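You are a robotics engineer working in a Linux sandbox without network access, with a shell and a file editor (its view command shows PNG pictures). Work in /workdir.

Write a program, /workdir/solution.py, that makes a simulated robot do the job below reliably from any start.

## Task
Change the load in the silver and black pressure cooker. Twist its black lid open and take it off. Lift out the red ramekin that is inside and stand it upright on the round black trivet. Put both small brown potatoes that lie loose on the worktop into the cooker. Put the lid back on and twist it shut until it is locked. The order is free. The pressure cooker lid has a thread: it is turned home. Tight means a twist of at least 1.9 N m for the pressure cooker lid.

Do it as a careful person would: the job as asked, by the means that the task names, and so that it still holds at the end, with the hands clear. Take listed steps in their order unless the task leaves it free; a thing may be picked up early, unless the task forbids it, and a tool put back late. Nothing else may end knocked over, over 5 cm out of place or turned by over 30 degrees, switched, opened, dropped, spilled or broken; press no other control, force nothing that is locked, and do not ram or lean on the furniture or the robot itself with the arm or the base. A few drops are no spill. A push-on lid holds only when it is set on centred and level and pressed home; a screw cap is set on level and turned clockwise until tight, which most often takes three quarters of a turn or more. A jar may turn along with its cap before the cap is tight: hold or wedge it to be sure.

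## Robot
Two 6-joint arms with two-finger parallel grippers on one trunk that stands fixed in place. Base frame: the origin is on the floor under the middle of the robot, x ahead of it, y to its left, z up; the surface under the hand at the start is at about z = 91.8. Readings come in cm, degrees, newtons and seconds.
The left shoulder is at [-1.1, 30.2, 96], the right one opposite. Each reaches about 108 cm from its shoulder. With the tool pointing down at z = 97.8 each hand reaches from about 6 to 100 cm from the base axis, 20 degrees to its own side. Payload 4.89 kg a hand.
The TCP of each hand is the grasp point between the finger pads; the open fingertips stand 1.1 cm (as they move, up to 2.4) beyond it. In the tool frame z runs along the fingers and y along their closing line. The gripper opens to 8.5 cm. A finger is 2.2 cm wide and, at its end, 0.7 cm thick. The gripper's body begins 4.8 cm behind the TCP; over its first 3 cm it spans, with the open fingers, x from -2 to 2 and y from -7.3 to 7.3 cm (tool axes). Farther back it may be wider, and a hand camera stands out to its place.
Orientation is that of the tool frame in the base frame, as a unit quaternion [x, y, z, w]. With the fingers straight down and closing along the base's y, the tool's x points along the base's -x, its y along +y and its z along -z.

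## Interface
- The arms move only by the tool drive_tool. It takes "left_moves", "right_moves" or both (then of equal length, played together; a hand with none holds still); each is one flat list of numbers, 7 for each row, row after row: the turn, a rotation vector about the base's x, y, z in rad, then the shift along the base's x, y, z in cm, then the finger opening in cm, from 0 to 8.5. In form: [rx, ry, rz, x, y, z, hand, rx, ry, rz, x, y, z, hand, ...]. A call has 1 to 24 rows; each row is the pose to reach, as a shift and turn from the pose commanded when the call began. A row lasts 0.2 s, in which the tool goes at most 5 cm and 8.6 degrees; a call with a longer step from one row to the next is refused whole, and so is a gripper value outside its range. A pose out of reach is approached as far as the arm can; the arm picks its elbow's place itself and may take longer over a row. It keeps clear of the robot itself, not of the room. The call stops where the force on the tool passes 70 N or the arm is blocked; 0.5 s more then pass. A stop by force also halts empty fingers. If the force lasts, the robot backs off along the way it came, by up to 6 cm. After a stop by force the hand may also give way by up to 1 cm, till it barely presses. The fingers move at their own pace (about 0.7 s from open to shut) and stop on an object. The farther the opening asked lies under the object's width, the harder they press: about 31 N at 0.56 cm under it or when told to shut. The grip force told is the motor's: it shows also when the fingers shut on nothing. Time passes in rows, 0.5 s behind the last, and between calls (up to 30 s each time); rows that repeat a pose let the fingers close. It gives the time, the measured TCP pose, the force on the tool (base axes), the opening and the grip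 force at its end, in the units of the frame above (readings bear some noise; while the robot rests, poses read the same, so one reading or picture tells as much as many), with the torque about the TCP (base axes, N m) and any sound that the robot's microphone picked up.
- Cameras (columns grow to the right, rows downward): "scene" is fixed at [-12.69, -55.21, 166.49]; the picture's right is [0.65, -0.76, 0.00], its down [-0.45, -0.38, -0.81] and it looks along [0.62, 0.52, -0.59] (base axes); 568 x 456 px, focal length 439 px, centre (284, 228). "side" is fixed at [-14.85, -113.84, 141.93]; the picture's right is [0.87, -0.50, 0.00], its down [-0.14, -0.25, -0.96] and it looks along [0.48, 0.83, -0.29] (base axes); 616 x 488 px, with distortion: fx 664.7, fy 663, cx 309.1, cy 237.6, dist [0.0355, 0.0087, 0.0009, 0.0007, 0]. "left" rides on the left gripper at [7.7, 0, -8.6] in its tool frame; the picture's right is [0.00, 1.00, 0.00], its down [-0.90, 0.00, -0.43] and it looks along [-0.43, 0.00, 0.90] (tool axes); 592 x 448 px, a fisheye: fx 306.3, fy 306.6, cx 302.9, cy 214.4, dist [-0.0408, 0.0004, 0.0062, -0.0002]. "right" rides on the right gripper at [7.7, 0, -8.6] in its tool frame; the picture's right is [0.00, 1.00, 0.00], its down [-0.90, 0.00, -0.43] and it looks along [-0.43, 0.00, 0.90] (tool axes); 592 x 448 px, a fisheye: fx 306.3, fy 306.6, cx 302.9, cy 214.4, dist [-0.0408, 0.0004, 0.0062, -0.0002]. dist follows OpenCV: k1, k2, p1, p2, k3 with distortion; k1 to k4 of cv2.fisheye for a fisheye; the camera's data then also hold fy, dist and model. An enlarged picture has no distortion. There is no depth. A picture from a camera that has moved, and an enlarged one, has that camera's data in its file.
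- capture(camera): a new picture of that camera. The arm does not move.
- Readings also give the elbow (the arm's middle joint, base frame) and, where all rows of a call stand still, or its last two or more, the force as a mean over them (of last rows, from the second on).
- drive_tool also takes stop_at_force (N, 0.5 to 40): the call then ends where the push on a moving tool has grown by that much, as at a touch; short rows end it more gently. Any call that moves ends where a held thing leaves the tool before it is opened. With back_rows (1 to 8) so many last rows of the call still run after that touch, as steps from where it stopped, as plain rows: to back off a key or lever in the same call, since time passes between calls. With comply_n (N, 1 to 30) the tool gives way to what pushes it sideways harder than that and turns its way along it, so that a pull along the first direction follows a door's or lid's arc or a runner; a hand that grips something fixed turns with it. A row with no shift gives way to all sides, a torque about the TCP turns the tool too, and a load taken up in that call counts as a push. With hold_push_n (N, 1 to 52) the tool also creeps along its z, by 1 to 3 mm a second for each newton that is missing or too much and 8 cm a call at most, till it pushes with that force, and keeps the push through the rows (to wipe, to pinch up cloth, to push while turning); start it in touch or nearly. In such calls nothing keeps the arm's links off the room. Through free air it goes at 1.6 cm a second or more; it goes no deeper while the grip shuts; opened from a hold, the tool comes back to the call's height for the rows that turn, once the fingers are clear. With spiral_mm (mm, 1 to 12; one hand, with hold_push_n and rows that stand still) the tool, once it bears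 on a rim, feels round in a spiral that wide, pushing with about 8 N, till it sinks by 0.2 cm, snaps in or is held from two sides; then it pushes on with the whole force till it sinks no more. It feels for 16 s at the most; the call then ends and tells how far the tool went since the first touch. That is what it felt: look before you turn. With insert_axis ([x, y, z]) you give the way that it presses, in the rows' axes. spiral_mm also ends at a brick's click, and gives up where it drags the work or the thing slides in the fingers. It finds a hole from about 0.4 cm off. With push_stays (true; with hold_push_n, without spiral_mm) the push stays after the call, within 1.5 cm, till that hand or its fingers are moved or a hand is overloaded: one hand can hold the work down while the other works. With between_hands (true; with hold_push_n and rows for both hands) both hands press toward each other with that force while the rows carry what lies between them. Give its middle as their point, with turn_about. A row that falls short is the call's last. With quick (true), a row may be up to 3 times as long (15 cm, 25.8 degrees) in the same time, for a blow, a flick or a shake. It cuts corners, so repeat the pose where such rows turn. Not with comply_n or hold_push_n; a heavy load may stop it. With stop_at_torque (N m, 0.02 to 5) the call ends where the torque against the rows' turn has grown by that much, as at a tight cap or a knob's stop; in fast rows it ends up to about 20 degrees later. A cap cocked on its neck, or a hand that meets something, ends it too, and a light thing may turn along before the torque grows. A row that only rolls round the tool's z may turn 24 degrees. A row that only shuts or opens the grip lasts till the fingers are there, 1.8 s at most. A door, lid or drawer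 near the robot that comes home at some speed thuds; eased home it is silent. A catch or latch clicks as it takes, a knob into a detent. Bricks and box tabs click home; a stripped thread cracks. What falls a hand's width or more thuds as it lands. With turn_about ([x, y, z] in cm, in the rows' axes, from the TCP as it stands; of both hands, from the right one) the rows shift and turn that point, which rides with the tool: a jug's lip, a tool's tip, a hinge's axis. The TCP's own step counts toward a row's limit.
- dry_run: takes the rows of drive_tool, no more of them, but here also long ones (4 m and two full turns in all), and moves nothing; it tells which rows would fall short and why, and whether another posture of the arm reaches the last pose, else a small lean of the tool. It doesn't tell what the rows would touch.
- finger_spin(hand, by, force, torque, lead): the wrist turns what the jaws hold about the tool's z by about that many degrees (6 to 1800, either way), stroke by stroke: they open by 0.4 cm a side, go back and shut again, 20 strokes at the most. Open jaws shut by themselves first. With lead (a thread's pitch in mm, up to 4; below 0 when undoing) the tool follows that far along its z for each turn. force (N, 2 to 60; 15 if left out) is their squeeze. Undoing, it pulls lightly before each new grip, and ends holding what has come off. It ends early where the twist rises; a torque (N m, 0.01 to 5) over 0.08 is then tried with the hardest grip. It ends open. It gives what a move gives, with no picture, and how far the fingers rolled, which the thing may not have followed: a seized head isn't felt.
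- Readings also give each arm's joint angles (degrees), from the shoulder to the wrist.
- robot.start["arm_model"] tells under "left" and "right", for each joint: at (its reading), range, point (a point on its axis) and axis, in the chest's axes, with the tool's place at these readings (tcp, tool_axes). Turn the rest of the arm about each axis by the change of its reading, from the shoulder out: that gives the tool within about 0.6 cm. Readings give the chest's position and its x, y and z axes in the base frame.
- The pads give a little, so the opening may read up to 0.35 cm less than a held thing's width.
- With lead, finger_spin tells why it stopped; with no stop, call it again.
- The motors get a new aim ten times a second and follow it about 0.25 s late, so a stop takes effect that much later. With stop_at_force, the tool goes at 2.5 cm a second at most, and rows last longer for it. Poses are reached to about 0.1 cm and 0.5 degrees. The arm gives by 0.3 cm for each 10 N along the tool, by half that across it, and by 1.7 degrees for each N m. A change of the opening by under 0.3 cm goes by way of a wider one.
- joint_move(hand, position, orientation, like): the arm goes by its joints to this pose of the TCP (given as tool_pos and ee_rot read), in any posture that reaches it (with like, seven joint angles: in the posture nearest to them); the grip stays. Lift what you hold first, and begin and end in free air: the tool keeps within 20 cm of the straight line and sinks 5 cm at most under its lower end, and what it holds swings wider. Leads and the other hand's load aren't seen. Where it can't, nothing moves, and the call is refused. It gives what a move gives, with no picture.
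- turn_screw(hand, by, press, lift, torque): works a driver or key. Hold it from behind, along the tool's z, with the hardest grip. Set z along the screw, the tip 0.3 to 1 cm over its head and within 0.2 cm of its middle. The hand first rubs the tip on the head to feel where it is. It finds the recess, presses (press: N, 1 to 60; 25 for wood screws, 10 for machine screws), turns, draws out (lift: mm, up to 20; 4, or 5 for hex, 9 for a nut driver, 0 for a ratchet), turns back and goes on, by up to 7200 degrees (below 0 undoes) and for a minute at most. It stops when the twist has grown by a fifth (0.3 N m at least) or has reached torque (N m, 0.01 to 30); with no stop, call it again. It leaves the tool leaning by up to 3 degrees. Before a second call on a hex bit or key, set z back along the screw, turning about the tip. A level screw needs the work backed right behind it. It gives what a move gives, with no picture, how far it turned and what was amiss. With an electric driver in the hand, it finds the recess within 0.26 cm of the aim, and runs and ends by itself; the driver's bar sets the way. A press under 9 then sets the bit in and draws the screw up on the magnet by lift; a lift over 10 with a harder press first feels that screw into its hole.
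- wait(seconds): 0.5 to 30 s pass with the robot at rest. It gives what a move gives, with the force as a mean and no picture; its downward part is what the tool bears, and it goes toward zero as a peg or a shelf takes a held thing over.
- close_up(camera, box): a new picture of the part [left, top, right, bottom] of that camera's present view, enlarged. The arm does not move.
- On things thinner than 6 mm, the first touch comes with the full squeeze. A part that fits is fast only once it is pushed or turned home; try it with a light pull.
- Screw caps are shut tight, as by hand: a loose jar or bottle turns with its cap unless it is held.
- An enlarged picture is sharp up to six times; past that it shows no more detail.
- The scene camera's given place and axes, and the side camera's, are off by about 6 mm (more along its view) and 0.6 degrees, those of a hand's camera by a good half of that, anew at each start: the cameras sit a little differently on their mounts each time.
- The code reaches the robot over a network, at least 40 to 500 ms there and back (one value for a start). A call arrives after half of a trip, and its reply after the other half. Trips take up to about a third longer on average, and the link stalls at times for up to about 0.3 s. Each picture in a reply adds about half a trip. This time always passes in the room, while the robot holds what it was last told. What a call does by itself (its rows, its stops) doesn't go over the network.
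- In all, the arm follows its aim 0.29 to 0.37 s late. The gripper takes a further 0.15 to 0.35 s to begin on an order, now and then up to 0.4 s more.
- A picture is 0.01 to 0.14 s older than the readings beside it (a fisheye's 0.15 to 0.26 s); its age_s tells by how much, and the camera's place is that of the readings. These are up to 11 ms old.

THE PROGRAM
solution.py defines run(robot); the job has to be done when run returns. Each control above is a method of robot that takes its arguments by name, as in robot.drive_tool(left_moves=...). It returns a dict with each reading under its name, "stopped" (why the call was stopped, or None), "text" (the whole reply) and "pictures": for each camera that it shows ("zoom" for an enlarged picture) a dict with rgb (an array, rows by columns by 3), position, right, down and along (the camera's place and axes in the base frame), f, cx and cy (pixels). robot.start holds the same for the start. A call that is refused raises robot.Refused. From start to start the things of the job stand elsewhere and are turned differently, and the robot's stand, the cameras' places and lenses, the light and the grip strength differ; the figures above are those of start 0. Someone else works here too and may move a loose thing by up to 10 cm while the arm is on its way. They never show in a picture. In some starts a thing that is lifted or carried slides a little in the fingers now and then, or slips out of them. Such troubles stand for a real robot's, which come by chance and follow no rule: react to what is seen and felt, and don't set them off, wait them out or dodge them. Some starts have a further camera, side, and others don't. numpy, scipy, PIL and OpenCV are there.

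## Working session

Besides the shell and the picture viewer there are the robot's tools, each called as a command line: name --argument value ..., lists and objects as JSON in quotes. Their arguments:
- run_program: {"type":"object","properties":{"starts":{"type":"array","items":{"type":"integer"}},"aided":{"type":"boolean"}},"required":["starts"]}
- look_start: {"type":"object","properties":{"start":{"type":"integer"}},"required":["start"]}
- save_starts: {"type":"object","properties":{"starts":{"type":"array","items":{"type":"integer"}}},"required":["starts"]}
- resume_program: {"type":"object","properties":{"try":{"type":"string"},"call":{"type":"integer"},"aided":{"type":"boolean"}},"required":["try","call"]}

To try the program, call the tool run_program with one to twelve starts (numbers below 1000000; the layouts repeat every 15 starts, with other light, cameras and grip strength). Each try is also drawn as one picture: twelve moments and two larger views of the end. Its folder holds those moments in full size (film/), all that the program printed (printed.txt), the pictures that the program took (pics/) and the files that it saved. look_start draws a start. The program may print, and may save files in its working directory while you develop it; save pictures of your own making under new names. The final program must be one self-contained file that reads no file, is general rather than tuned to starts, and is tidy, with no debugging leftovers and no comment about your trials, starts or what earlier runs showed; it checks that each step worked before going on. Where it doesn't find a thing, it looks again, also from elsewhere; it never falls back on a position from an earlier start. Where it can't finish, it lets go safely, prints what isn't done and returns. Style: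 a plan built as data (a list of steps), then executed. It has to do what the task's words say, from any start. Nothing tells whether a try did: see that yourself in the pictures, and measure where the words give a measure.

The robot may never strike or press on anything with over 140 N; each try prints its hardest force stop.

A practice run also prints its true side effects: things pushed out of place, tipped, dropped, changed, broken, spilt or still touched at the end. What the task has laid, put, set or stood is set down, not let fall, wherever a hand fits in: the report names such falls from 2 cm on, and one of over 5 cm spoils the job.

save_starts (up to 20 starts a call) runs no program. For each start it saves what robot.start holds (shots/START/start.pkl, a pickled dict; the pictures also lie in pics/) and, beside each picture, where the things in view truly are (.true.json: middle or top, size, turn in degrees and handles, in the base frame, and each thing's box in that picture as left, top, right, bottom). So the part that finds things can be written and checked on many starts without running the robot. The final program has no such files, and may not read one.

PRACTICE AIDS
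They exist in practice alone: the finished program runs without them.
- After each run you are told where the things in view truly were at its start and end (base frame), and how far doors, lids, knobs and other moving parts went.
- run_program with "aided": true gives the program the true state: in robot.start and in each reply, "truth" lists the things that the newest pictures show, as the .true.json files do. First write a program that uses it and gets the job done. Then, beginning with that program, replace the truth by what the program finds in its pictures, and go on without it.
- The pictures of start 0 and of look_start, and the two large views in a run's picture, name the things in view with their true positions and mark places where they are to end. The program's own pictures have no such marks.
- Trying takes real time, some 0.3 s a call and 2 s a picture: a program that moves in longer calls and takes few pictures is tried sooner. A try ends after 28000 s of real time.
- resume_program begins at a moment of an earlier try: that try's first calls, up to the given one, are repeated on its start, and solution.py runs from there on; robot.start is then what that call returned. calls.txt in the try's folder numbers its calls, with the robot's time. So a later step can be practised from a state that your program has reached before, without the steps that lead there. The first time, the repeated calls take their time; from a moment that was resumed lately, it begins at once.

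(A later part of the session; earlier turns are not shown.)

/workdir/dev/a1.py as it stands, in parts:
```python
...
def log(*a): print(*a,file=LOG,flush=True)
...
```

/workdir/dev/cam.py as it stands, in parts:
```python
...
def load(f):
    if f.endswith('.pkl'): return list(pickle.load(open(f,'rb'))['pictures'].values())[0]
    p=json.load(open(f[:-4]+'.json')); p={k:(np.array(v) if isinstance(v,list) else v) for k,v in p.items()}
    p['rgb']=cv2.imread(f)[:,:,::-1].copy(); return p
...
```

View /workdir/pics/m.jpg

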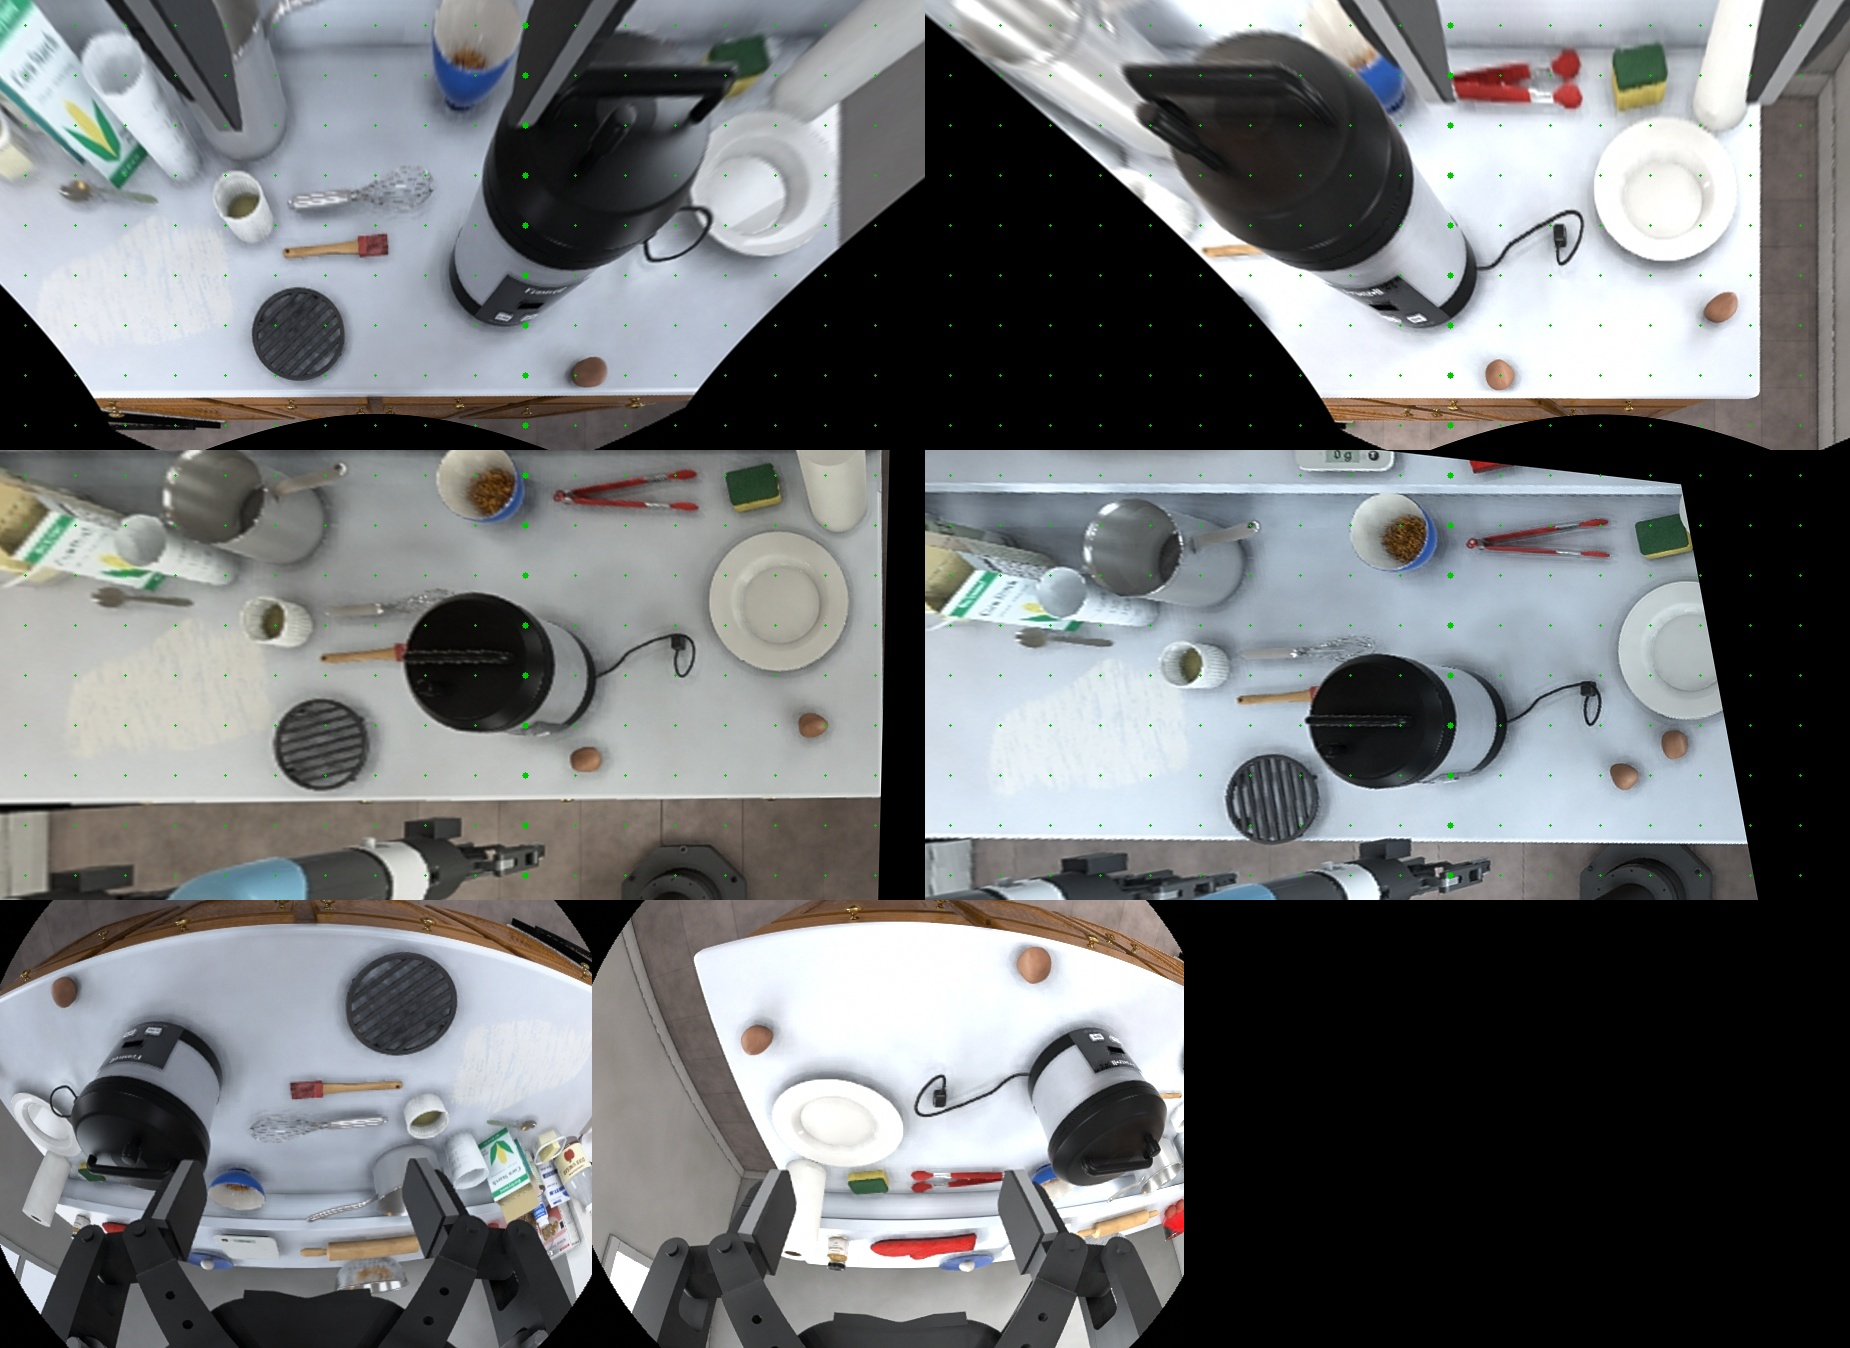

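```bash
cd /workdir && ls && ls dev runs && cat dev/a1.py
```

```text
dev
pics
runs
shots
solution.py
start0
dev:
a1.py
base.py
cam.py
e1.py
e2.py
e3.py
e4.py
e5.py
lst.py
mont.py
v.sh

runs:
002_start0
003_start0
004_start2
005_start1
005_start4
005_start6
006_start0
006_start12
007_start0
008_start1
008_start10
008_start3
008_start5
008_start6
008_start7
008_start8
008_start9
import numpy as np, cv2, pickle, json
from scipy.spatial.transform import Rotation as Rot
DOWN=Rot.from_quat([0,1,0,0])
Z=np.array([0,0,1.])
LOG=None
def log(*a): print(*a,file=LOG,flush=True)
def turn(axis,deg): return Rot.from_rotvec(np.asarray(axis,float)*np.radians(deg))
def pose(yaw,pitch=0,roll=0):
    return turn(Z,yaw)*DOWN*turn([0,1,0],pitch)*turn([1,0,0],roll)
def at(xy,z): return np.array([xy[0],xy[1],z],float)
def heading(d): return np.array([np.cos(np.radians(d)),np.sin(np.radians(d))])
class Rig:
    def __init__(s,robot): s.robot=robot; s.state=robot.start; s.n=0; s.truth=robot.start.get('truth')
    def call(s,name,hand=None,**k):
        r=getattr(s.robot,name)(**k); s.n+=1
        if 'left_tool_pos' in r: s.state=r
        if r.get('pictures'):
            s.truth=r.get('truth'); pickle.dump(dict(r),open(f'c{s.n:03d}.pkl','wb'))
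        if hand:
            l=r;h=hand
            x=[v for v in l['text'].split('\n') if not any(w in v[:32] for w in('truth','joint','clock','tool_pos','ee_rot','wrist_f','ft_t','grip_w','finger_f','elbow','chest','mean force','still pressing'))]
            log(s.n,l['clock'],h[0],l[h+'_tool_pos'],(Rot.from_quat(l[h+'_ee_rot'])*DOWN.inv()).as_euler('ZYX',degrees=True).round(1).tolist(),'F',l[h+'_wrist_force'],'T',l[h+'_ft_torque'],'w',l[h+'_grip_width'],l[h+'_finger_force'],*[v[:90] for v in x])
        return r
    def th(s,name): return [t for t in s.truth if t['name']==name and 'centre' in t]
class Arm:
    def __init__(s,rig,name):
        s.rig=rig; s.name=name; s.side=1 if name=='left' else -1; s.opening=8.5
        s.base=np.array([6,42*s.side,96.])
    def read(s,k): return np.array(s.rig.state[f'{s.name}_{k}'],float)
    pos=property(lambda s:s.read('tool_pos')); rot=property(lambda s:Rot.from_quat(s.read('ee_rot')))
    force=property(lambda s:s.read('wrist_force')); torque=property(lambda s:s.read('ft_torque')); width=property(lambda s:float(s.read('grip_width')))
    @property
    def yaw(s):
        q=s.read('joint angles'); near=s.side*(q[6]-q[0]); y=(s.rot*DOWN.inv()).as_quat(); y=np.degrees(2*np.arctan2(y[2],y[3]))
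        return near+(y-near+180)%360-180
    def stretch(s,p,R):
        z=R.apply(Z); w=p-24.2*z-s.base; d=np.hypot(*w[:2])
        a=np.arctan2(w[1],w[0])+s.side*np.arcsin(13.4/d); out=np.array([np.cos(a),np.sin(a),0]); n=np.cross(Z,out)
        e=np.cross(z,n); e/=np.linalg.norm(e); w=w-10*e
        return np.hypot(w@out,w[2])
    def lean(s,p,R,about=None):
        about=p if about is None else about
        out=at(p-s.base,0); ax=np.cross(out/np.linalg.norm(out),Z)
        for a in range(0,46,2):
            T=turn(ax,a); q=about+T.apply(p-about)
            if s.stretch(q,T*R)<80.8: break
        return q,T*R
    def drive(s,rows,**k): return s.rig.call('drive_tool',s.name,**{s.name+'_moves':[float(x) for r in rows for x in r]},**k)['stopped']
    def move(s,p,R=None,opening=None,speed=4.5,**k):
        if opening is not None: s.opening=opening
        R=s.rot if R is None else R
        p0,R0,y0=s.pos,s.rot,s.yaw
        q=(R*DOWN.inv()).as_quat(); y1=np.degrees(2*np.arctan2(q[2],q[3])); mid=-20*s.side; y1=mid+(y1-mid+180)%360-180
        t0=(R0*pose(y0).inv()).as_rotvec(); t1=(R*pose(y1).inv()).as_rotvec()
        ang=np.hypot(y1-y0,np.degrees(np.linalg.norm(t1-t0)))
        n=int(np.ceil(1.5*max(np.linalg.norm(p-p0)/speed,ang/7.8)))+1
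        u=np.arange(1,n+1)/n; u=u*u*(3-2*u)
        P=[(p0+(p-p0)*x,Rot.from_rotvec(t0+(t1-t0)*x)*pose(y0+(y1-y0)*x)) for x in u]
        for i in range(0,n,24):
            st=s.drive([[*(B*R0.inv()).as_rotvec(),*(a-p0),s.opening] for a,B in P[i:i+24]],**k)
            if st: return st
            p0,R0=P[i:i+24][-1]
    def jaws(s,w):
        s.opening=w; return s.drive([[0]*6+[w]]*2)
    def look(s,tag=''):
        s.rig.call('capture',camera=s.name)
        log(' ',s.rig.n,'look',tag,[(t['name'][-7:],t['centre'],t['yaw'],t['tilt']) for t in s.rig.truth if 'centre' in t and t['name'] in('pressure cooker','pressure cooker lid','ramekin','potato','trivet')])
    def view(s,target,height,yaw,tag=''):
        R=pose(yaw); p=target+R.apply([0.15*(height+8.6)-7.7,0,-height])
        st=s.move(*s.lean(p,R,target)); s.look(tag); return st
    def relax(s,weight=0):
        for i in range(3):
            f=s.force+weight*Z; t=s.torque
            if np.linalg.norm(f)<4 and abs(t[2])<.3: return
            s.drive([[0,0,np.radians(1.7*t[2]*k),*(f*[.015,.015,.03]*k),s.opening] for k in(.5,1,1)])
    def home(s): s.move(np.array([38,s.side*30,128.]),pose(0,-22),8.5)
class Lost(Exception): pass
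def run(robot):
    global LOG
    LOG=open('log.txt','w')
    g=Rig(robot); L,Rr=Arm(g,'left'),Arm(g,'right')
    def chk(a,st,minw=.2):
        if (st and 'left the tool' in st) or a.width<minw:
            a.look('LOST'); g.call('wait',a.name,seconds=1); a.look('LOST2'); g.call('capture',camera='scene'); raise Lost
    def cook(): return np.array(g.th('pressure cooker')[0]['centre'][:2])
    seat={}
    def take_lid(a,deg):
        log('== take lid')
        c=cook(); yaw=g.th('pressure cooker lid')[0]['yaw']
        a.view(at(c,109.3),18,yaw,'lid'); c=cook()
        a.move(*a.lean(at(c,119),pose(yaw)),4.5); a.look('lidnear')
        a.move(at(c,115.3),pose(yaw),speed=1.5); a.jaws(0); a.look('gripped')
        n=int(deg/4)
        if deg>20:
            a.drive([[0]*7]*2,hold_push_n=35,push_stays=True)
            a.drive([[0,0,np.radians(4*k),0,0,0,0] for k in range(1,n+1)],stop_at_torque=3.5,hold_push_n=35,push_stays=True)
            a.relax()
        for i in range(4):
            chk(a,a.move(at(c,116.7),pose(a.yaw),stop_at_force=20))
            if a.pos[2]>116.2: break
        a.look('lifted')
        chk(a,a.move(at(c+[-8,a.side*32],120),pose(-54))); a.look('aside')
    def put_lid(a,lock):
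        log('== put lid')
        c=cook(); a.look('aside2')
        chk(a,a.move(at(c,116.6),pose(-54))); a.look('over')
        l=np.array(g.th('pressure cooker lid')[0]['centre'][:2])
        a.move(at(a.pos[:2]+c-l,116.3),pose(-54))
        a.move(at(a.pos,114),pose(-54),speed=.4,stop_at_force=8); a.look('set')
        if lock:
            a.drive([[0]*7]*4,hold_push_n=52,push_stays=True)
            for i in range(3):
                if a.drive([[0,0,-np.radians((3,.6,.6)[i]*k),0,0,0,0] for k in range(1,25)],hold_push_n=52,push_stays=True,stop_at_torque=2.45-a.torque[2]): break
            a.look('locked')
        a.relax(); a.jaws(4.5)
        a.move(*a.lean(at(c,120),pose(a.yaw))); a.view(at(c,109.3),18,-60,'liddone'); a.home()
    def ramekin(a):
        log('== ramekin')
        c=cook(); yaw=-120
        a.view(at(c,108.3),14,yaw,'pot'); r=np.array(g.th('ramekin')[0]['centre'][:2])
        u=pose(yaw).apply([0,1,0])*-1
        R1=pose(yaw,15,6); R2=pose(yaw,15)
        tip=at(r,97.4)+1.35*u
        a.move(*a.lean(at(c,112),pose(yaw)),7.5); a.look('potnear')
        a.move(tip+5*Z-R1.apply(Z)*1.5,R1,speed=2,stop_at_force=8)
        a.move(tip+.6*Z-R1.apply(Z)*1.5,R1,speed=1,stop_at_force=5); a.look('straddle')
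        a.jaws(5)
        a.move(tip-R2.apply(Z)*2.4,R2,3,speed=1); a.jaws(0); a.look('pinched')
        chk(a,a.move(a.pos+5*Z,speed=2))
        chk(a,a.move(*a.lean(at(a.pos,115.5),R2),speed=3)); a.look('up')
        t=np.array(g.th('trivet')[0]['centre'][:2]) if g.th('trivet') else T0
        chk(a,a.move(at(t,115)+4.25*u,R2)); a.look('overtrivet')
        t=np.array(g.th('trivet')[0]['centre'][:2])
        chk(a,a.move(at(t,101.5)+4.25*u,R2)); a.look('neartrivet')
        t=np.array(g.th('trivet')[0]['centre'][:2])
        chk(a,a.move(at(t,100)+4.25*u,R2))
        a.move(at(t,97)+4.25*u,R2,speed=.4,stop_at_force=3); a.look('setdown')
        a.jaws(2.5); a.move(a.pos+8*Z); a.opening=8.5; a.view(at(t,96),20,yaw,'ramdone'); a.move(at(t,124),pose(yaw)); a.home()
    def potato(a,k):
        log('== potato')
        c=cook(); a.home(); a.look('survey')
        def find(near): return min([t for t in g.th('potato') if np.hypot(*(t['centre'][:2]-c))>11],key=lambda t:np.hypot(*(t['centre'][:2]-near)))
        p=np.array(find(c)['centre'][:2]); d=c-p; yaw=np.degrees(np.arctan2(d[1],d[0]))
        a.view(at(p,94),22,yaw,'potato'); p=np.array(find(p)['centre'][:2])
        a.move(at(p,113),pose(yaw)); a.move(at(p,101),pose(yaw)); a.look('potnear'); p=np.array(find(p)['centre'][:2])
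        a.move(at(p,99.5),pose(yaw)); a.move(at(p,94.2),pose(yaw),stop_at_force=6); a.jaws(0); a.look('grip')
        chk(a,a.move(at(p,115),speed=3)); a.look('up')
        yaw=(120,-60)[k]; q=c+3.2*heading(yaw)
        chk(a,a.move(*a.lean(at(q,114),pose(yaw)))); a.look('overpot')
        chk(a,a.move(at(q,104),pose(yaw),speed=3))
        chk(a,a.move(at(q,96),pose(yaw),speed=.6,stop_at_force=3)); a.look('in')
        a.jaws(min(a.width+1.5,8)); a.move(*a.lean(at(q,114),pose(yaw)),speed=3); a.opening=8.5; a.view(at(c,108.3),14,yaw,'potdone')
    try:
        L.home(); L.look('survey'); T0=np.array(g.th('trivet')[0]['centre'][:2]) if g.th('trivet') else np.array([50,33.]); Rr.home(); Rr.look('survey')
        take_lid(Rr,64); ramekin(L); put_lid(Rr,False); take_lid(L,10); potato(Rr,0); potato(Rr,1); Rr.home(); put_lid(L,True)
    except Lost: print('lost')
```

```bash
cd /workdir && cat dev/cam.py dev/mont.py dev/lst.py dev/v.sh dev/base.py
```

```text
import numpy as np, cv2, pickle, json
def load(f):
    if f.endswith('.pkl'): return list(pickle.load(open(f,'rb'))['pictures'].values())[0]
    p=json.load(open(f[:-4]+'.json')); p={k:(np.array(v) if isinstance(v,list) else v) for k,v in p.items()}
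    p['rgb']=cv2.imread(f)[:,:,::-1].copy(); return p
def project(p,P):
    A=np.array([p['right'],p['down'],p['along']]); c=(np.asarray(P,float)-p['position'])@A.T
    x,y,z=c[...,0],c[...,1],c[...,2]
    if p.get('model')=='fisheye':
        r=np.hypot(x,y)+1e-9; t=np.arctan2(r,z); k=p['dist']; td=t*(1+k[0]*t**2+k[1]*t**4+k[2]*t**6+k[3]*t**8); a,b=x*td/r,y*td/r
    else:
        a,b=x/z,y/z
        if 'dist' in p:
            k1,k2,p1,p2,k3=p['dist']; r2=a*a+b*b; g=1+k1*r2+k2*r2**2+k3*r2**3
            a,b=a*g+2*p1*a*b+p2*(r2+2*a*a),b*g+p1*(r2+2*b*b)+2*p2*a*b
    return np.stack([p['cx']+p['f']*a,p['cy']+p.get('fy',p['f'])*b],-1)
def polar(p,c,z,rmax=13,dr=.02):
    r=np.arange(0,rmax,dr); a=np.radians(np.arange(0,360,2))
    P=np.stack([c[0]+r[None]*np.cos(a)[:,None],c[1]+r[None]*np.sin(a)[:,None],np.full((len(a),len(r)),z)],-1)
    uv=project(p,P).astype(np.float32); return r,cv2.remap(p['rgb'],uv[...,0],uv[...,1],cv2.INTER_LINEAR)
def top(p,c,z,half=13,res=.04,grid=True,gam=.6):
    g=np.arange(-half,half,res); X,Y=np.meshgrid(c[0]-g,c[1]-g,indexing='ij')
    uv=project(p,np.stack([X,Y,X*0+z],-1)).astype(np.float32); im=cv2.remap(p['rgb'],uv[...,0],uv[...,1],cv2.INTER_CUBIC)
    im=(255*(im/255.)**gam).astype(np.uint8)
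    if grid:
        m=int(half/res)
        for k in range(-int(half),int(half)+1):
            q=int(m+k/res); L=10 if k%5==0 else 4
            cv2.line(im,(q,m-L),(q,m+L),(0,255,0),1); cv2.line(im,(m-L,q),(m+L,q),(0,255,0),1)
    return im
import sys,cv2,numpy as np
out,cols,w=sys.argv[1],int(sys.argv[2]),int(sys.argv[3])
ims=[]
for f in sys.argv[4:]:
    im=cv2.imread(f)
    h=int(w*0.78)
    s=min(w/im.shape[1],h/im.shape[0])
    r=cv2.resize(im,None,fx=s,fy=s,interpolation=cv2.INTER_AREA if s<1 else cv2.INTER_CUBIC)
    c=np.zeros((h,w,3),np.uint8); c[:min(h,r.shape[0]),:min(w,r.shape[1])]=r[:h,:w]
    cv2.putText(c,f[-34:],(3,14),0,0.45,(0,255,255),1)
    ims.append(c)
while len(ims)%cols: ims.append(ims[0]*0)
cv2.imwrite(out,np.vstack([np.hstack(ims[i:i+cols]) for i in range(0,len(ims),cols)]))
import pickle,json,glob,sys
for s in map(int,sys.argv[1:]):
    d=pickle.load(open(f'shots/{s}/start.pkl','rb'))
    th={}
    for f in glob.glob(f'shots/{s}/pics/*.true.json'):
        for t in json.load(open(f))['things']:
            if 'centre' in t: th[(t['name'],tuple(t['centre']))]=t
    print('==',s,list(d['pictures']),d['left_tool_pos'],d['right_tool_pos'],d['left_ee_rot'],d['chest position'],d['pictures']['scene']['position'],[ (p['rgb'].shape[:2],p['f'],p.get('model')) for p in d['pictures'].values()])
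    for (n,c),t in sorted(th.items()):
        if 'key' in n: continue
        print('   ',n,c,t.get('size'),t.get('yaw'),t.get('tilt'),t.get('foot_top_z'),t.get('handles',''))
#!/bin/bash
# v.sh run from to
sed -e "s/[][(),']//g" /workdir/runs/$1/log.txt | awk -v a=$2 -v b=$3 '{if($1+0>0)n=$1; if(n>=a&&n<=b)print}' | cut -c1-${4:-170}
import numpy as np, cv2, pickle, time
from scipy.spatial.transform import Rotation as Rot, Slerp
DOWN=Rot.from_quat([0,1,0,0])
def down(yaw=0,pitch=0,roll=0):
    return Rot.from_euler('z',yaw,degrees=True)*Rot.from_euler('y',pitch,degrees=True)*Rot.from_euler('x',roll,degrees=True)*DOWN
class B:
    def __init__(s,robot):
        s.r=robot; s.last=robot.start; s.n=0; s.truth=robot.start.get('truth')
        s.grip={h:(8.5 if s.last[h+'_finger_force']<3 else 0) for h in('left','right')}
    def pos(s,h): return np.array(s.last[h+'_tool_pos'],float)
    def rot(s,h): return Rot.from_quat(s.last[h+'_ee_rot'])
    def yaw(s,h): return (s.rot(h)*DOWN.inv()).as_euler('ZYX',degrees=True).round(1)
    def log(s,h,t=''):
        l=s.last
        x=[v for v in l['text'].split('\n') if not any(w in v[:32] for w in('truth','joint','clock','tool_pos','ee_rot','wrist_f','ft_t','grip_w','finger_f','elbow','chest','mean force','still pressing'))]
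        print(t,l['clock'],h[0],l[h+'_tool_pos'],s.yaw(h).tolist(),'F',l[h+'_wrist_force'],'T',l[h+'_ft_torque'],'w',l[h+'_grip_width'],l[h+'_finger_force'],*[v[:110] for v in x])
    def rows(s,h,rows,**k):
        s.last=s.r.drive_tool(**{h+'_moves':[float(x) for r in rows for x in r]},**k); return s.last
    def go(s,h,p=None,R=None,g=None,step=4.0,ang=7.5,hold=0,**k):
        if g is not None: s.grip[h]=g
        p=s.pos(h) if p is None else np.array(p,float); R=s.rot(h) if R is None else R
        while True:
            d=p-s.pos(h); w=(R*s.rot(h).inv()).as_rotvec()
            n=max(1,int(np.ceil(max(np.linalg.norm(d)/step,np.degrees(np.linalg.norm(w))/ang))))
            m=min(n+hold,24)
            s.rows(h,[[*(w*min(i,n)/n),*(d*min(i,n)/n),s.grip[h]] for i in range(1,m+1)],**k)
            if m>=n or s.last['stopped']: return s.last
    def setg(s,h,g):
        s.grip[h]=g; return s.rows(h,[[0]*6+[g]]*2)
    def wait(s,t=.5):
        s.last=s.r.wait(seconds=t); return s.last
    def cap(s,c,box=None,tag=''):
        r=s.r.capture(camera=c) if box is None else s.r.close_up(camera=c,box=[int(x) for x in box])
        p=list(r['pictures'].values())[0]
        if r.get('truth'): s.truth=r['truth']
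        pickle.dump(dict(r),open(f'c{s.n:03d}_{c}{tag}.pkl','wb')); s.n+=1
        return p
    def th(s,name): return [t for t in s.truth if t['name']==name and 'centre' in t]
```

View /workdir/start0/pics/000_scene.png

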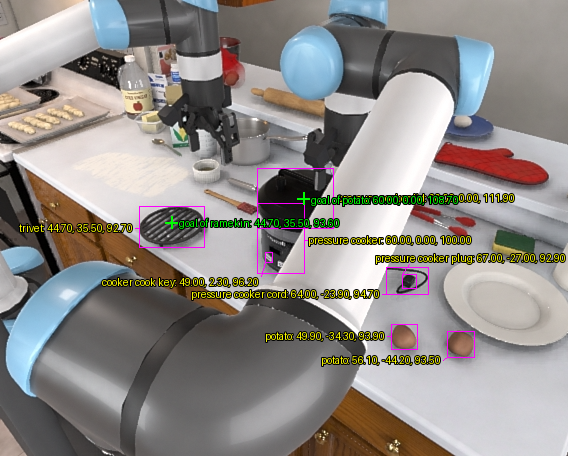

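```bash
cd /workdir && cat > dev/tags.py <<'E'
import sys,re,pickle,cv2,numpy as np
def tags(run):
    return [(int(m[1]),m[2]) for m in (re.match(r'\s*(\d+) look (\S+)',l) for l in open(f'runs/{run}/log.txt')) if m]
def get(run,n): return pickle.load(open(f'runs/{run}/c{n:03d}.pkl','rb'))
def pic(d): return list(d['pictures'].values())[0]
def sheet(ims,cols,out,w=None):
    ims=list(ims)
    if w: ims=[cv2.resize(i,(w,int(w*i.shape[0]/i.shape[1])),interpolation=cv2.INTER_AREA) for i in ims]
    h=max(i.shape[0] for i in ims); w=max(i.shape[1] for i in ims)
    ims=[np.pad(i,((0,h-i.shape[0]),(0,w-i.shape[1]),(0,0))) for i in ims]
    while len(ims)%cols: ims.append(ims[0]*0)
    cv2.imwrite(out,np.vstack([np.hstack(ims[i:i+cols]) for i in range(0,len(ims),cols)])[:,:,::-1])
def lab(im,t):
    im=np.ascontiguousarray(im).copy(); cv2.putText(im,t,(3,16),0,.55,(255,255,0),2); return im
if __name__=='__main__':
    runs=sys.argv[1].split(','); tg=sys.argv[2].split(',')
    sheet([lab(pic(get(r,n))['rgb'],f'{r} {n} {t}') for r in runs for n,t in tags(r) if t in tg or tg==['all'] or str(n) in tg],int(sys.argv[3]),'/tmp/a.png',int(sys.argv[4]))
E
python dev/tags.py 008_start5,008_start6 survey 3 592; python dev/lst.py 0 1 2 3 4 5 6 7 8 9 10 11 12 13 14 | grep -E "==|potato|trivet|cooker \(" | cut -c1-110
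```

```text
== 0 ['scene', 'right', 'left', 'side'] [38.17, 7.01, 127.4] [42.38, -21.27, 127.38] [0.0, 1.0, 0.0, 0.0] [-0.
    potato (49.9, -34.3, 93.9) [5.7, 4.9, 4.6] 61.0 20 [90.5, 97.2] 
    potato (56.1, -44.2, 93.5) [5.7, 5.1, 4.6] -10.0 27 [89.8, 97.2] 
    pressure cooker (60.0, 0.0, 100.0) [21.6, 21.6, 16.5] -90.0 0 [91.8, 108.3] 
    trivet (44.7, 35.5, 92.7) [18.0, 18.0, 1.8] -172.0 0 [91.8, 93.6] 
== 1 ['scene', 'right', 'left', 'side'] [41.63, 22.74, 127.39] [35.2, -16.35, 133.16] [0.0, 1.0, 0.0, 0.0] [-0
    potato (52.2, -18.8, 93.9) [5.7, 4.9, 4.6] -5.0 20 [90.5, 97.2] 
    potato (63.1, -18.3, 93.5) [5.7, 5.1, 4.6] -14.0 27 [89.8, 97.2] 
    pressure cooker (65.0, 5.0, 100.0) [21.6, 21.6, 16.5] -90.0 0 [91.8, 108.3] 
    trivet (53.9, 35.9, 92.7) [18.0, 18.0, 1.8] 77.0 0 [91.8, 93.6] 
== 2 ['scene', 'right', 'left', 'side'] [37.06, 11.53, 132.41] [40.54, -24.62, 127.39] [0.0, 1.0, 0.0, 0.0] [0
    potato (45.6, -32.6, 93.9) [5.7, 4.9, 4.6] -55.0 20 [90.5, 97.2] 
    potato (54.7, -19.8, 93.5) [5.7, 5.1, 4.6] -18.0 27 [89.8, 97.2] 
    pressure cooker (65.0, 0.0, 100.0) [21.6, 21.6, 16.5] -90.0 0 [91.8, 108.3] 
== 3 ['scene', 'right', 'left', 'side'] [38.01, 7.75, 127.41] [32.13, -21.77, 136.13] [0.0, 1.0, 0.0, 0.0] [-0
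    potato (54.9, -51.2, 93.9) [5.7, 4.9, 4.6] -115.0 20 [90.5, 97.2] 
    potato (59.0, -29.9, 93.5) [5.7, 5.1, 4.6] 115.0 26 [89.8, 97.2] 
    pressure cooker (60.0, -5.0, 100.0) [21.6, 21.6, 16.5] -90.0 0 [91.8, 108.3] 
== 4 ['scene', 'right', 'left', 'side'] [35.54, 15.61, 127.41] [34.6, -17.57, 134.26] [0.0, 1.0, -0.001, 0.0] 
    potato (41.5, -21.5, 93.5) [5.7, 5.1, 4.6] -88.0 27 [89.8, 97.2] 
    potato (43.8, -36.6, 93.9) [5.7, 4.9, 4.6] 38.0 20 [90.5, 97.2] 
    pressure cooker (60.0, 0.0, 100.0) [21.6, 21.6, 16.5] -90.0 0 [91.8, 108.3] 
    trivet (49.8, 36.4, 92.7) [18.0, 18.0, 1.8] 97.0 0 [91.8, 93.6] 
== 5 ['scene', 'right', 'left', 'side'] [37.71, 9.18, 127.39] [33.93, -18.82, 129.56] [0.0, 1.0, 0.0, 0.0] [-0
    potato (40.8, -47.8, 93.9) [5.7, 4.9, 4.6] -63.0 20 [90.5, 97.2] 
    potato (58.2, -27.0, 93.5) [5.7, 5.1, 4.6] -117.0 27 [89.8, 97.2] 
    pressure cooker (60.0, -5.0, 100.0) [21.6, 21.6, 16.5] -90.0 0 [91.8, 108.3] 
    trivet (45.9, 21.6, 92.7) [18.0, 18.0, 1.8] -4.0 0 [91.8, 93.6] 
== 6 ['scene', 'right', 'left', 'side'] [37.34, 10.56, 132.48] [40.92, -23.9, 127.39] [0.0, 1.0, 0.0, 0.0] [0.
    potato (57.6, -39.7, 93.5) [5.7, 5.1, 4.6] 163.0 27 [89.8, 97.2] 
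    potato (69.8, -20.0, 93.9) [5.7, 4.9, 4.6] -107.0 20 [90.5, 97.2] 
    pressure cooker (65.0, 0.0, 100.0) [21.6, 21.6, 16.5] -90.0 0 [91.8, 108.3] 
    trivet (50.8, 24.7, 92.7) [18.0, 18.0, 1.8] 116.0 0 [91.8, 93.6] 
== 7 ['scene', 'right', 'left', 'side'] [34.04, 18.65, 132.78] [36.23, -13.91, 132.24] [0.0, 1.0, 0.0, 0.0] [-
    potato (65.3, -24.9, 93.9) [5.7, 4.9, 4.6] -146.0 20 [90.5, 97.2] 
    potato (78.1, -16.5, 93.9) [5.7, 5.1, 4.6] 76.0 11 [91.0, 96.8] 
    pressure cooker (70.0, 0.0, 100.0) [21.6, 21.6, 16.5] -90.0 0 [91.8, 108.3] 
== 8 ['scene', 'right', 'left', 'side'] [36.54, 13.07, 129.97] [37.12, -11.31, 131.98] [0.0, 1.0, 0.0, 0.0] [-
    potato (50.3, -14.1, 93.9) [5.7, 4.9, 4.6] -18.0 20 [90.5, 97.2] 
    potato (60.6, -21.5, 93.5) [5.7, 5.1, 4.6] -78.0 27 [89.8, 97.2] 
    pressure cooker (65.0, 5.0, 100.0) [21.6, 21.6, 16.5] -90.0 0 [91.8, 108.3] 
    trivet (50.7, 31.9, 92.7) [18.0, 18.0, 1.8] -7.0 0 [91.8, 93.6] 
== 9 ['scene', 'right', 'left', 'side'] [34.52, 17.71, 129.77] [34.26, -18.23, 133.06] [0.0, 1.0, 0.0, 0.0] [0
    potato (39.7, -10.7, 93.5) [5.7, 5.1, 4.6] 169.0 27 [89.8, 97.2] 
    potato (52.4, -52.5, 93.9) [5.7, 4.9, 4.6] 121.0 20 [90.5, 97.2] 
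    pressure cooker (60.0, 5.0, 100.0) [21.6, 21.6, 16.5] -90.0 0 [91.8, 108.3] 
== 10 ['scene', 'right', 'left', 'side'] [42.1, 21.83, 127.41] [35.55, -15.58, 127.39] [0.0, 1.0, 0.0, 0.0] [-
    potato (45.2, -53.0, 93.9) [5.7, 4.9, 4.6] -151.0 20 [90.5, 97.2] 
    potato (45.7, 1.2, 93.5) [5.7, 5.1, 4.6] 8.0 27 [89.8, 97.2] 
    pressure cooker (65.0, 5.0, 100.0) [21.6, 21.6, 16.5] -90.0 0 [91.8, 108.3] 
    trivet (51.3, 37.2, 92.7) [18.0, 18.0, 1.8] -44.0 0 [91.8, 93.6] 
== 11 ['scene', 'right', 'left', 'side'] [37.87, 8.52, 127.39] [41.13, -23.56, 127.39] [0.0, 1.0, 0.0, 0.0] [-
    potato (43.2, -45.2, 93.5) [5.7, 5.1, 4.6] -79.0 27 [89.8, 97.2] 
    potato (55.3, -31.7, 93.9) [5.7, 4.9, 4.6] -26.0 20 [90.5, 97.2] 
    pressure cooker (60.0, 0.0, 100.0) [21.6, 21.6, 16.5] -90.0 0 [91.8, 108.3] 
    trivet (47.2, 34.9, 92.7) [18.0, 18.0, 1.8] -123.0 0 [91.8, 93.6] 
== 12 ['scene', 'right', 'left', 'side'] [37.78, 8.87, 131.74] [42.07, -21.87, 127.4] [0.0, 1.0, 0.0, 0.0] [-0
    potato (54.1, -14.1, 93.5) [5.7, 5.1, 4.6] 84.0 27 [89.8, 97.2] 
    potato (60.6, -58.5, 93.9) [5.7, 4.9, 4.6] -76.0 20 [90.5, 97.2] 
    pressure cooker (70.0, -5.0, 100.0) [21.6, 21.6, 16.5] -90.0 0 [91.8, 108.3] 
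== 13 ['scene', 'right', 'left', 'side'] [38.21, 6.69, 131.86] [38.54, -27.62, 134.85] [0.0, 1.0, 0.0, 0.0] [0
    potato (38.4, -38.8, 93.9) [5.7, 4.9, 4.6] -116.0 20 [90.5, 97.2] 
    potato (55.4, -33.3, 93.5) [5.7, 5.1, 4.6] -25.0 27 [89.8, 97.2] 
    pressure cooker (60.0, 0.0, 100.0) [21.6, 21.6, 16.5] -90.0 0 [91.8, 108.3] 
== 14 ['scene', 'right', 'left', 'side'] [36.06, 14.33, 132.51] [36.94, -11.92, 132.9] [0.0, 1.0, 0.0, 0.0] [-
    potato (45.3, -0.8, 93.5) [5.7, 5.1, 4.6] -16.0 27 [89.8, 97.2] 
    potato (58.2, -38.0, 93.9) [5.7, 4.9, 4.6] 173.0 20 [90.5, 97.2] 
    pressure cooker (65.0, 0.0, 100.0) [21.6, 21.6, 16.5] -90.0 0 [91.8, 108.3] 
```

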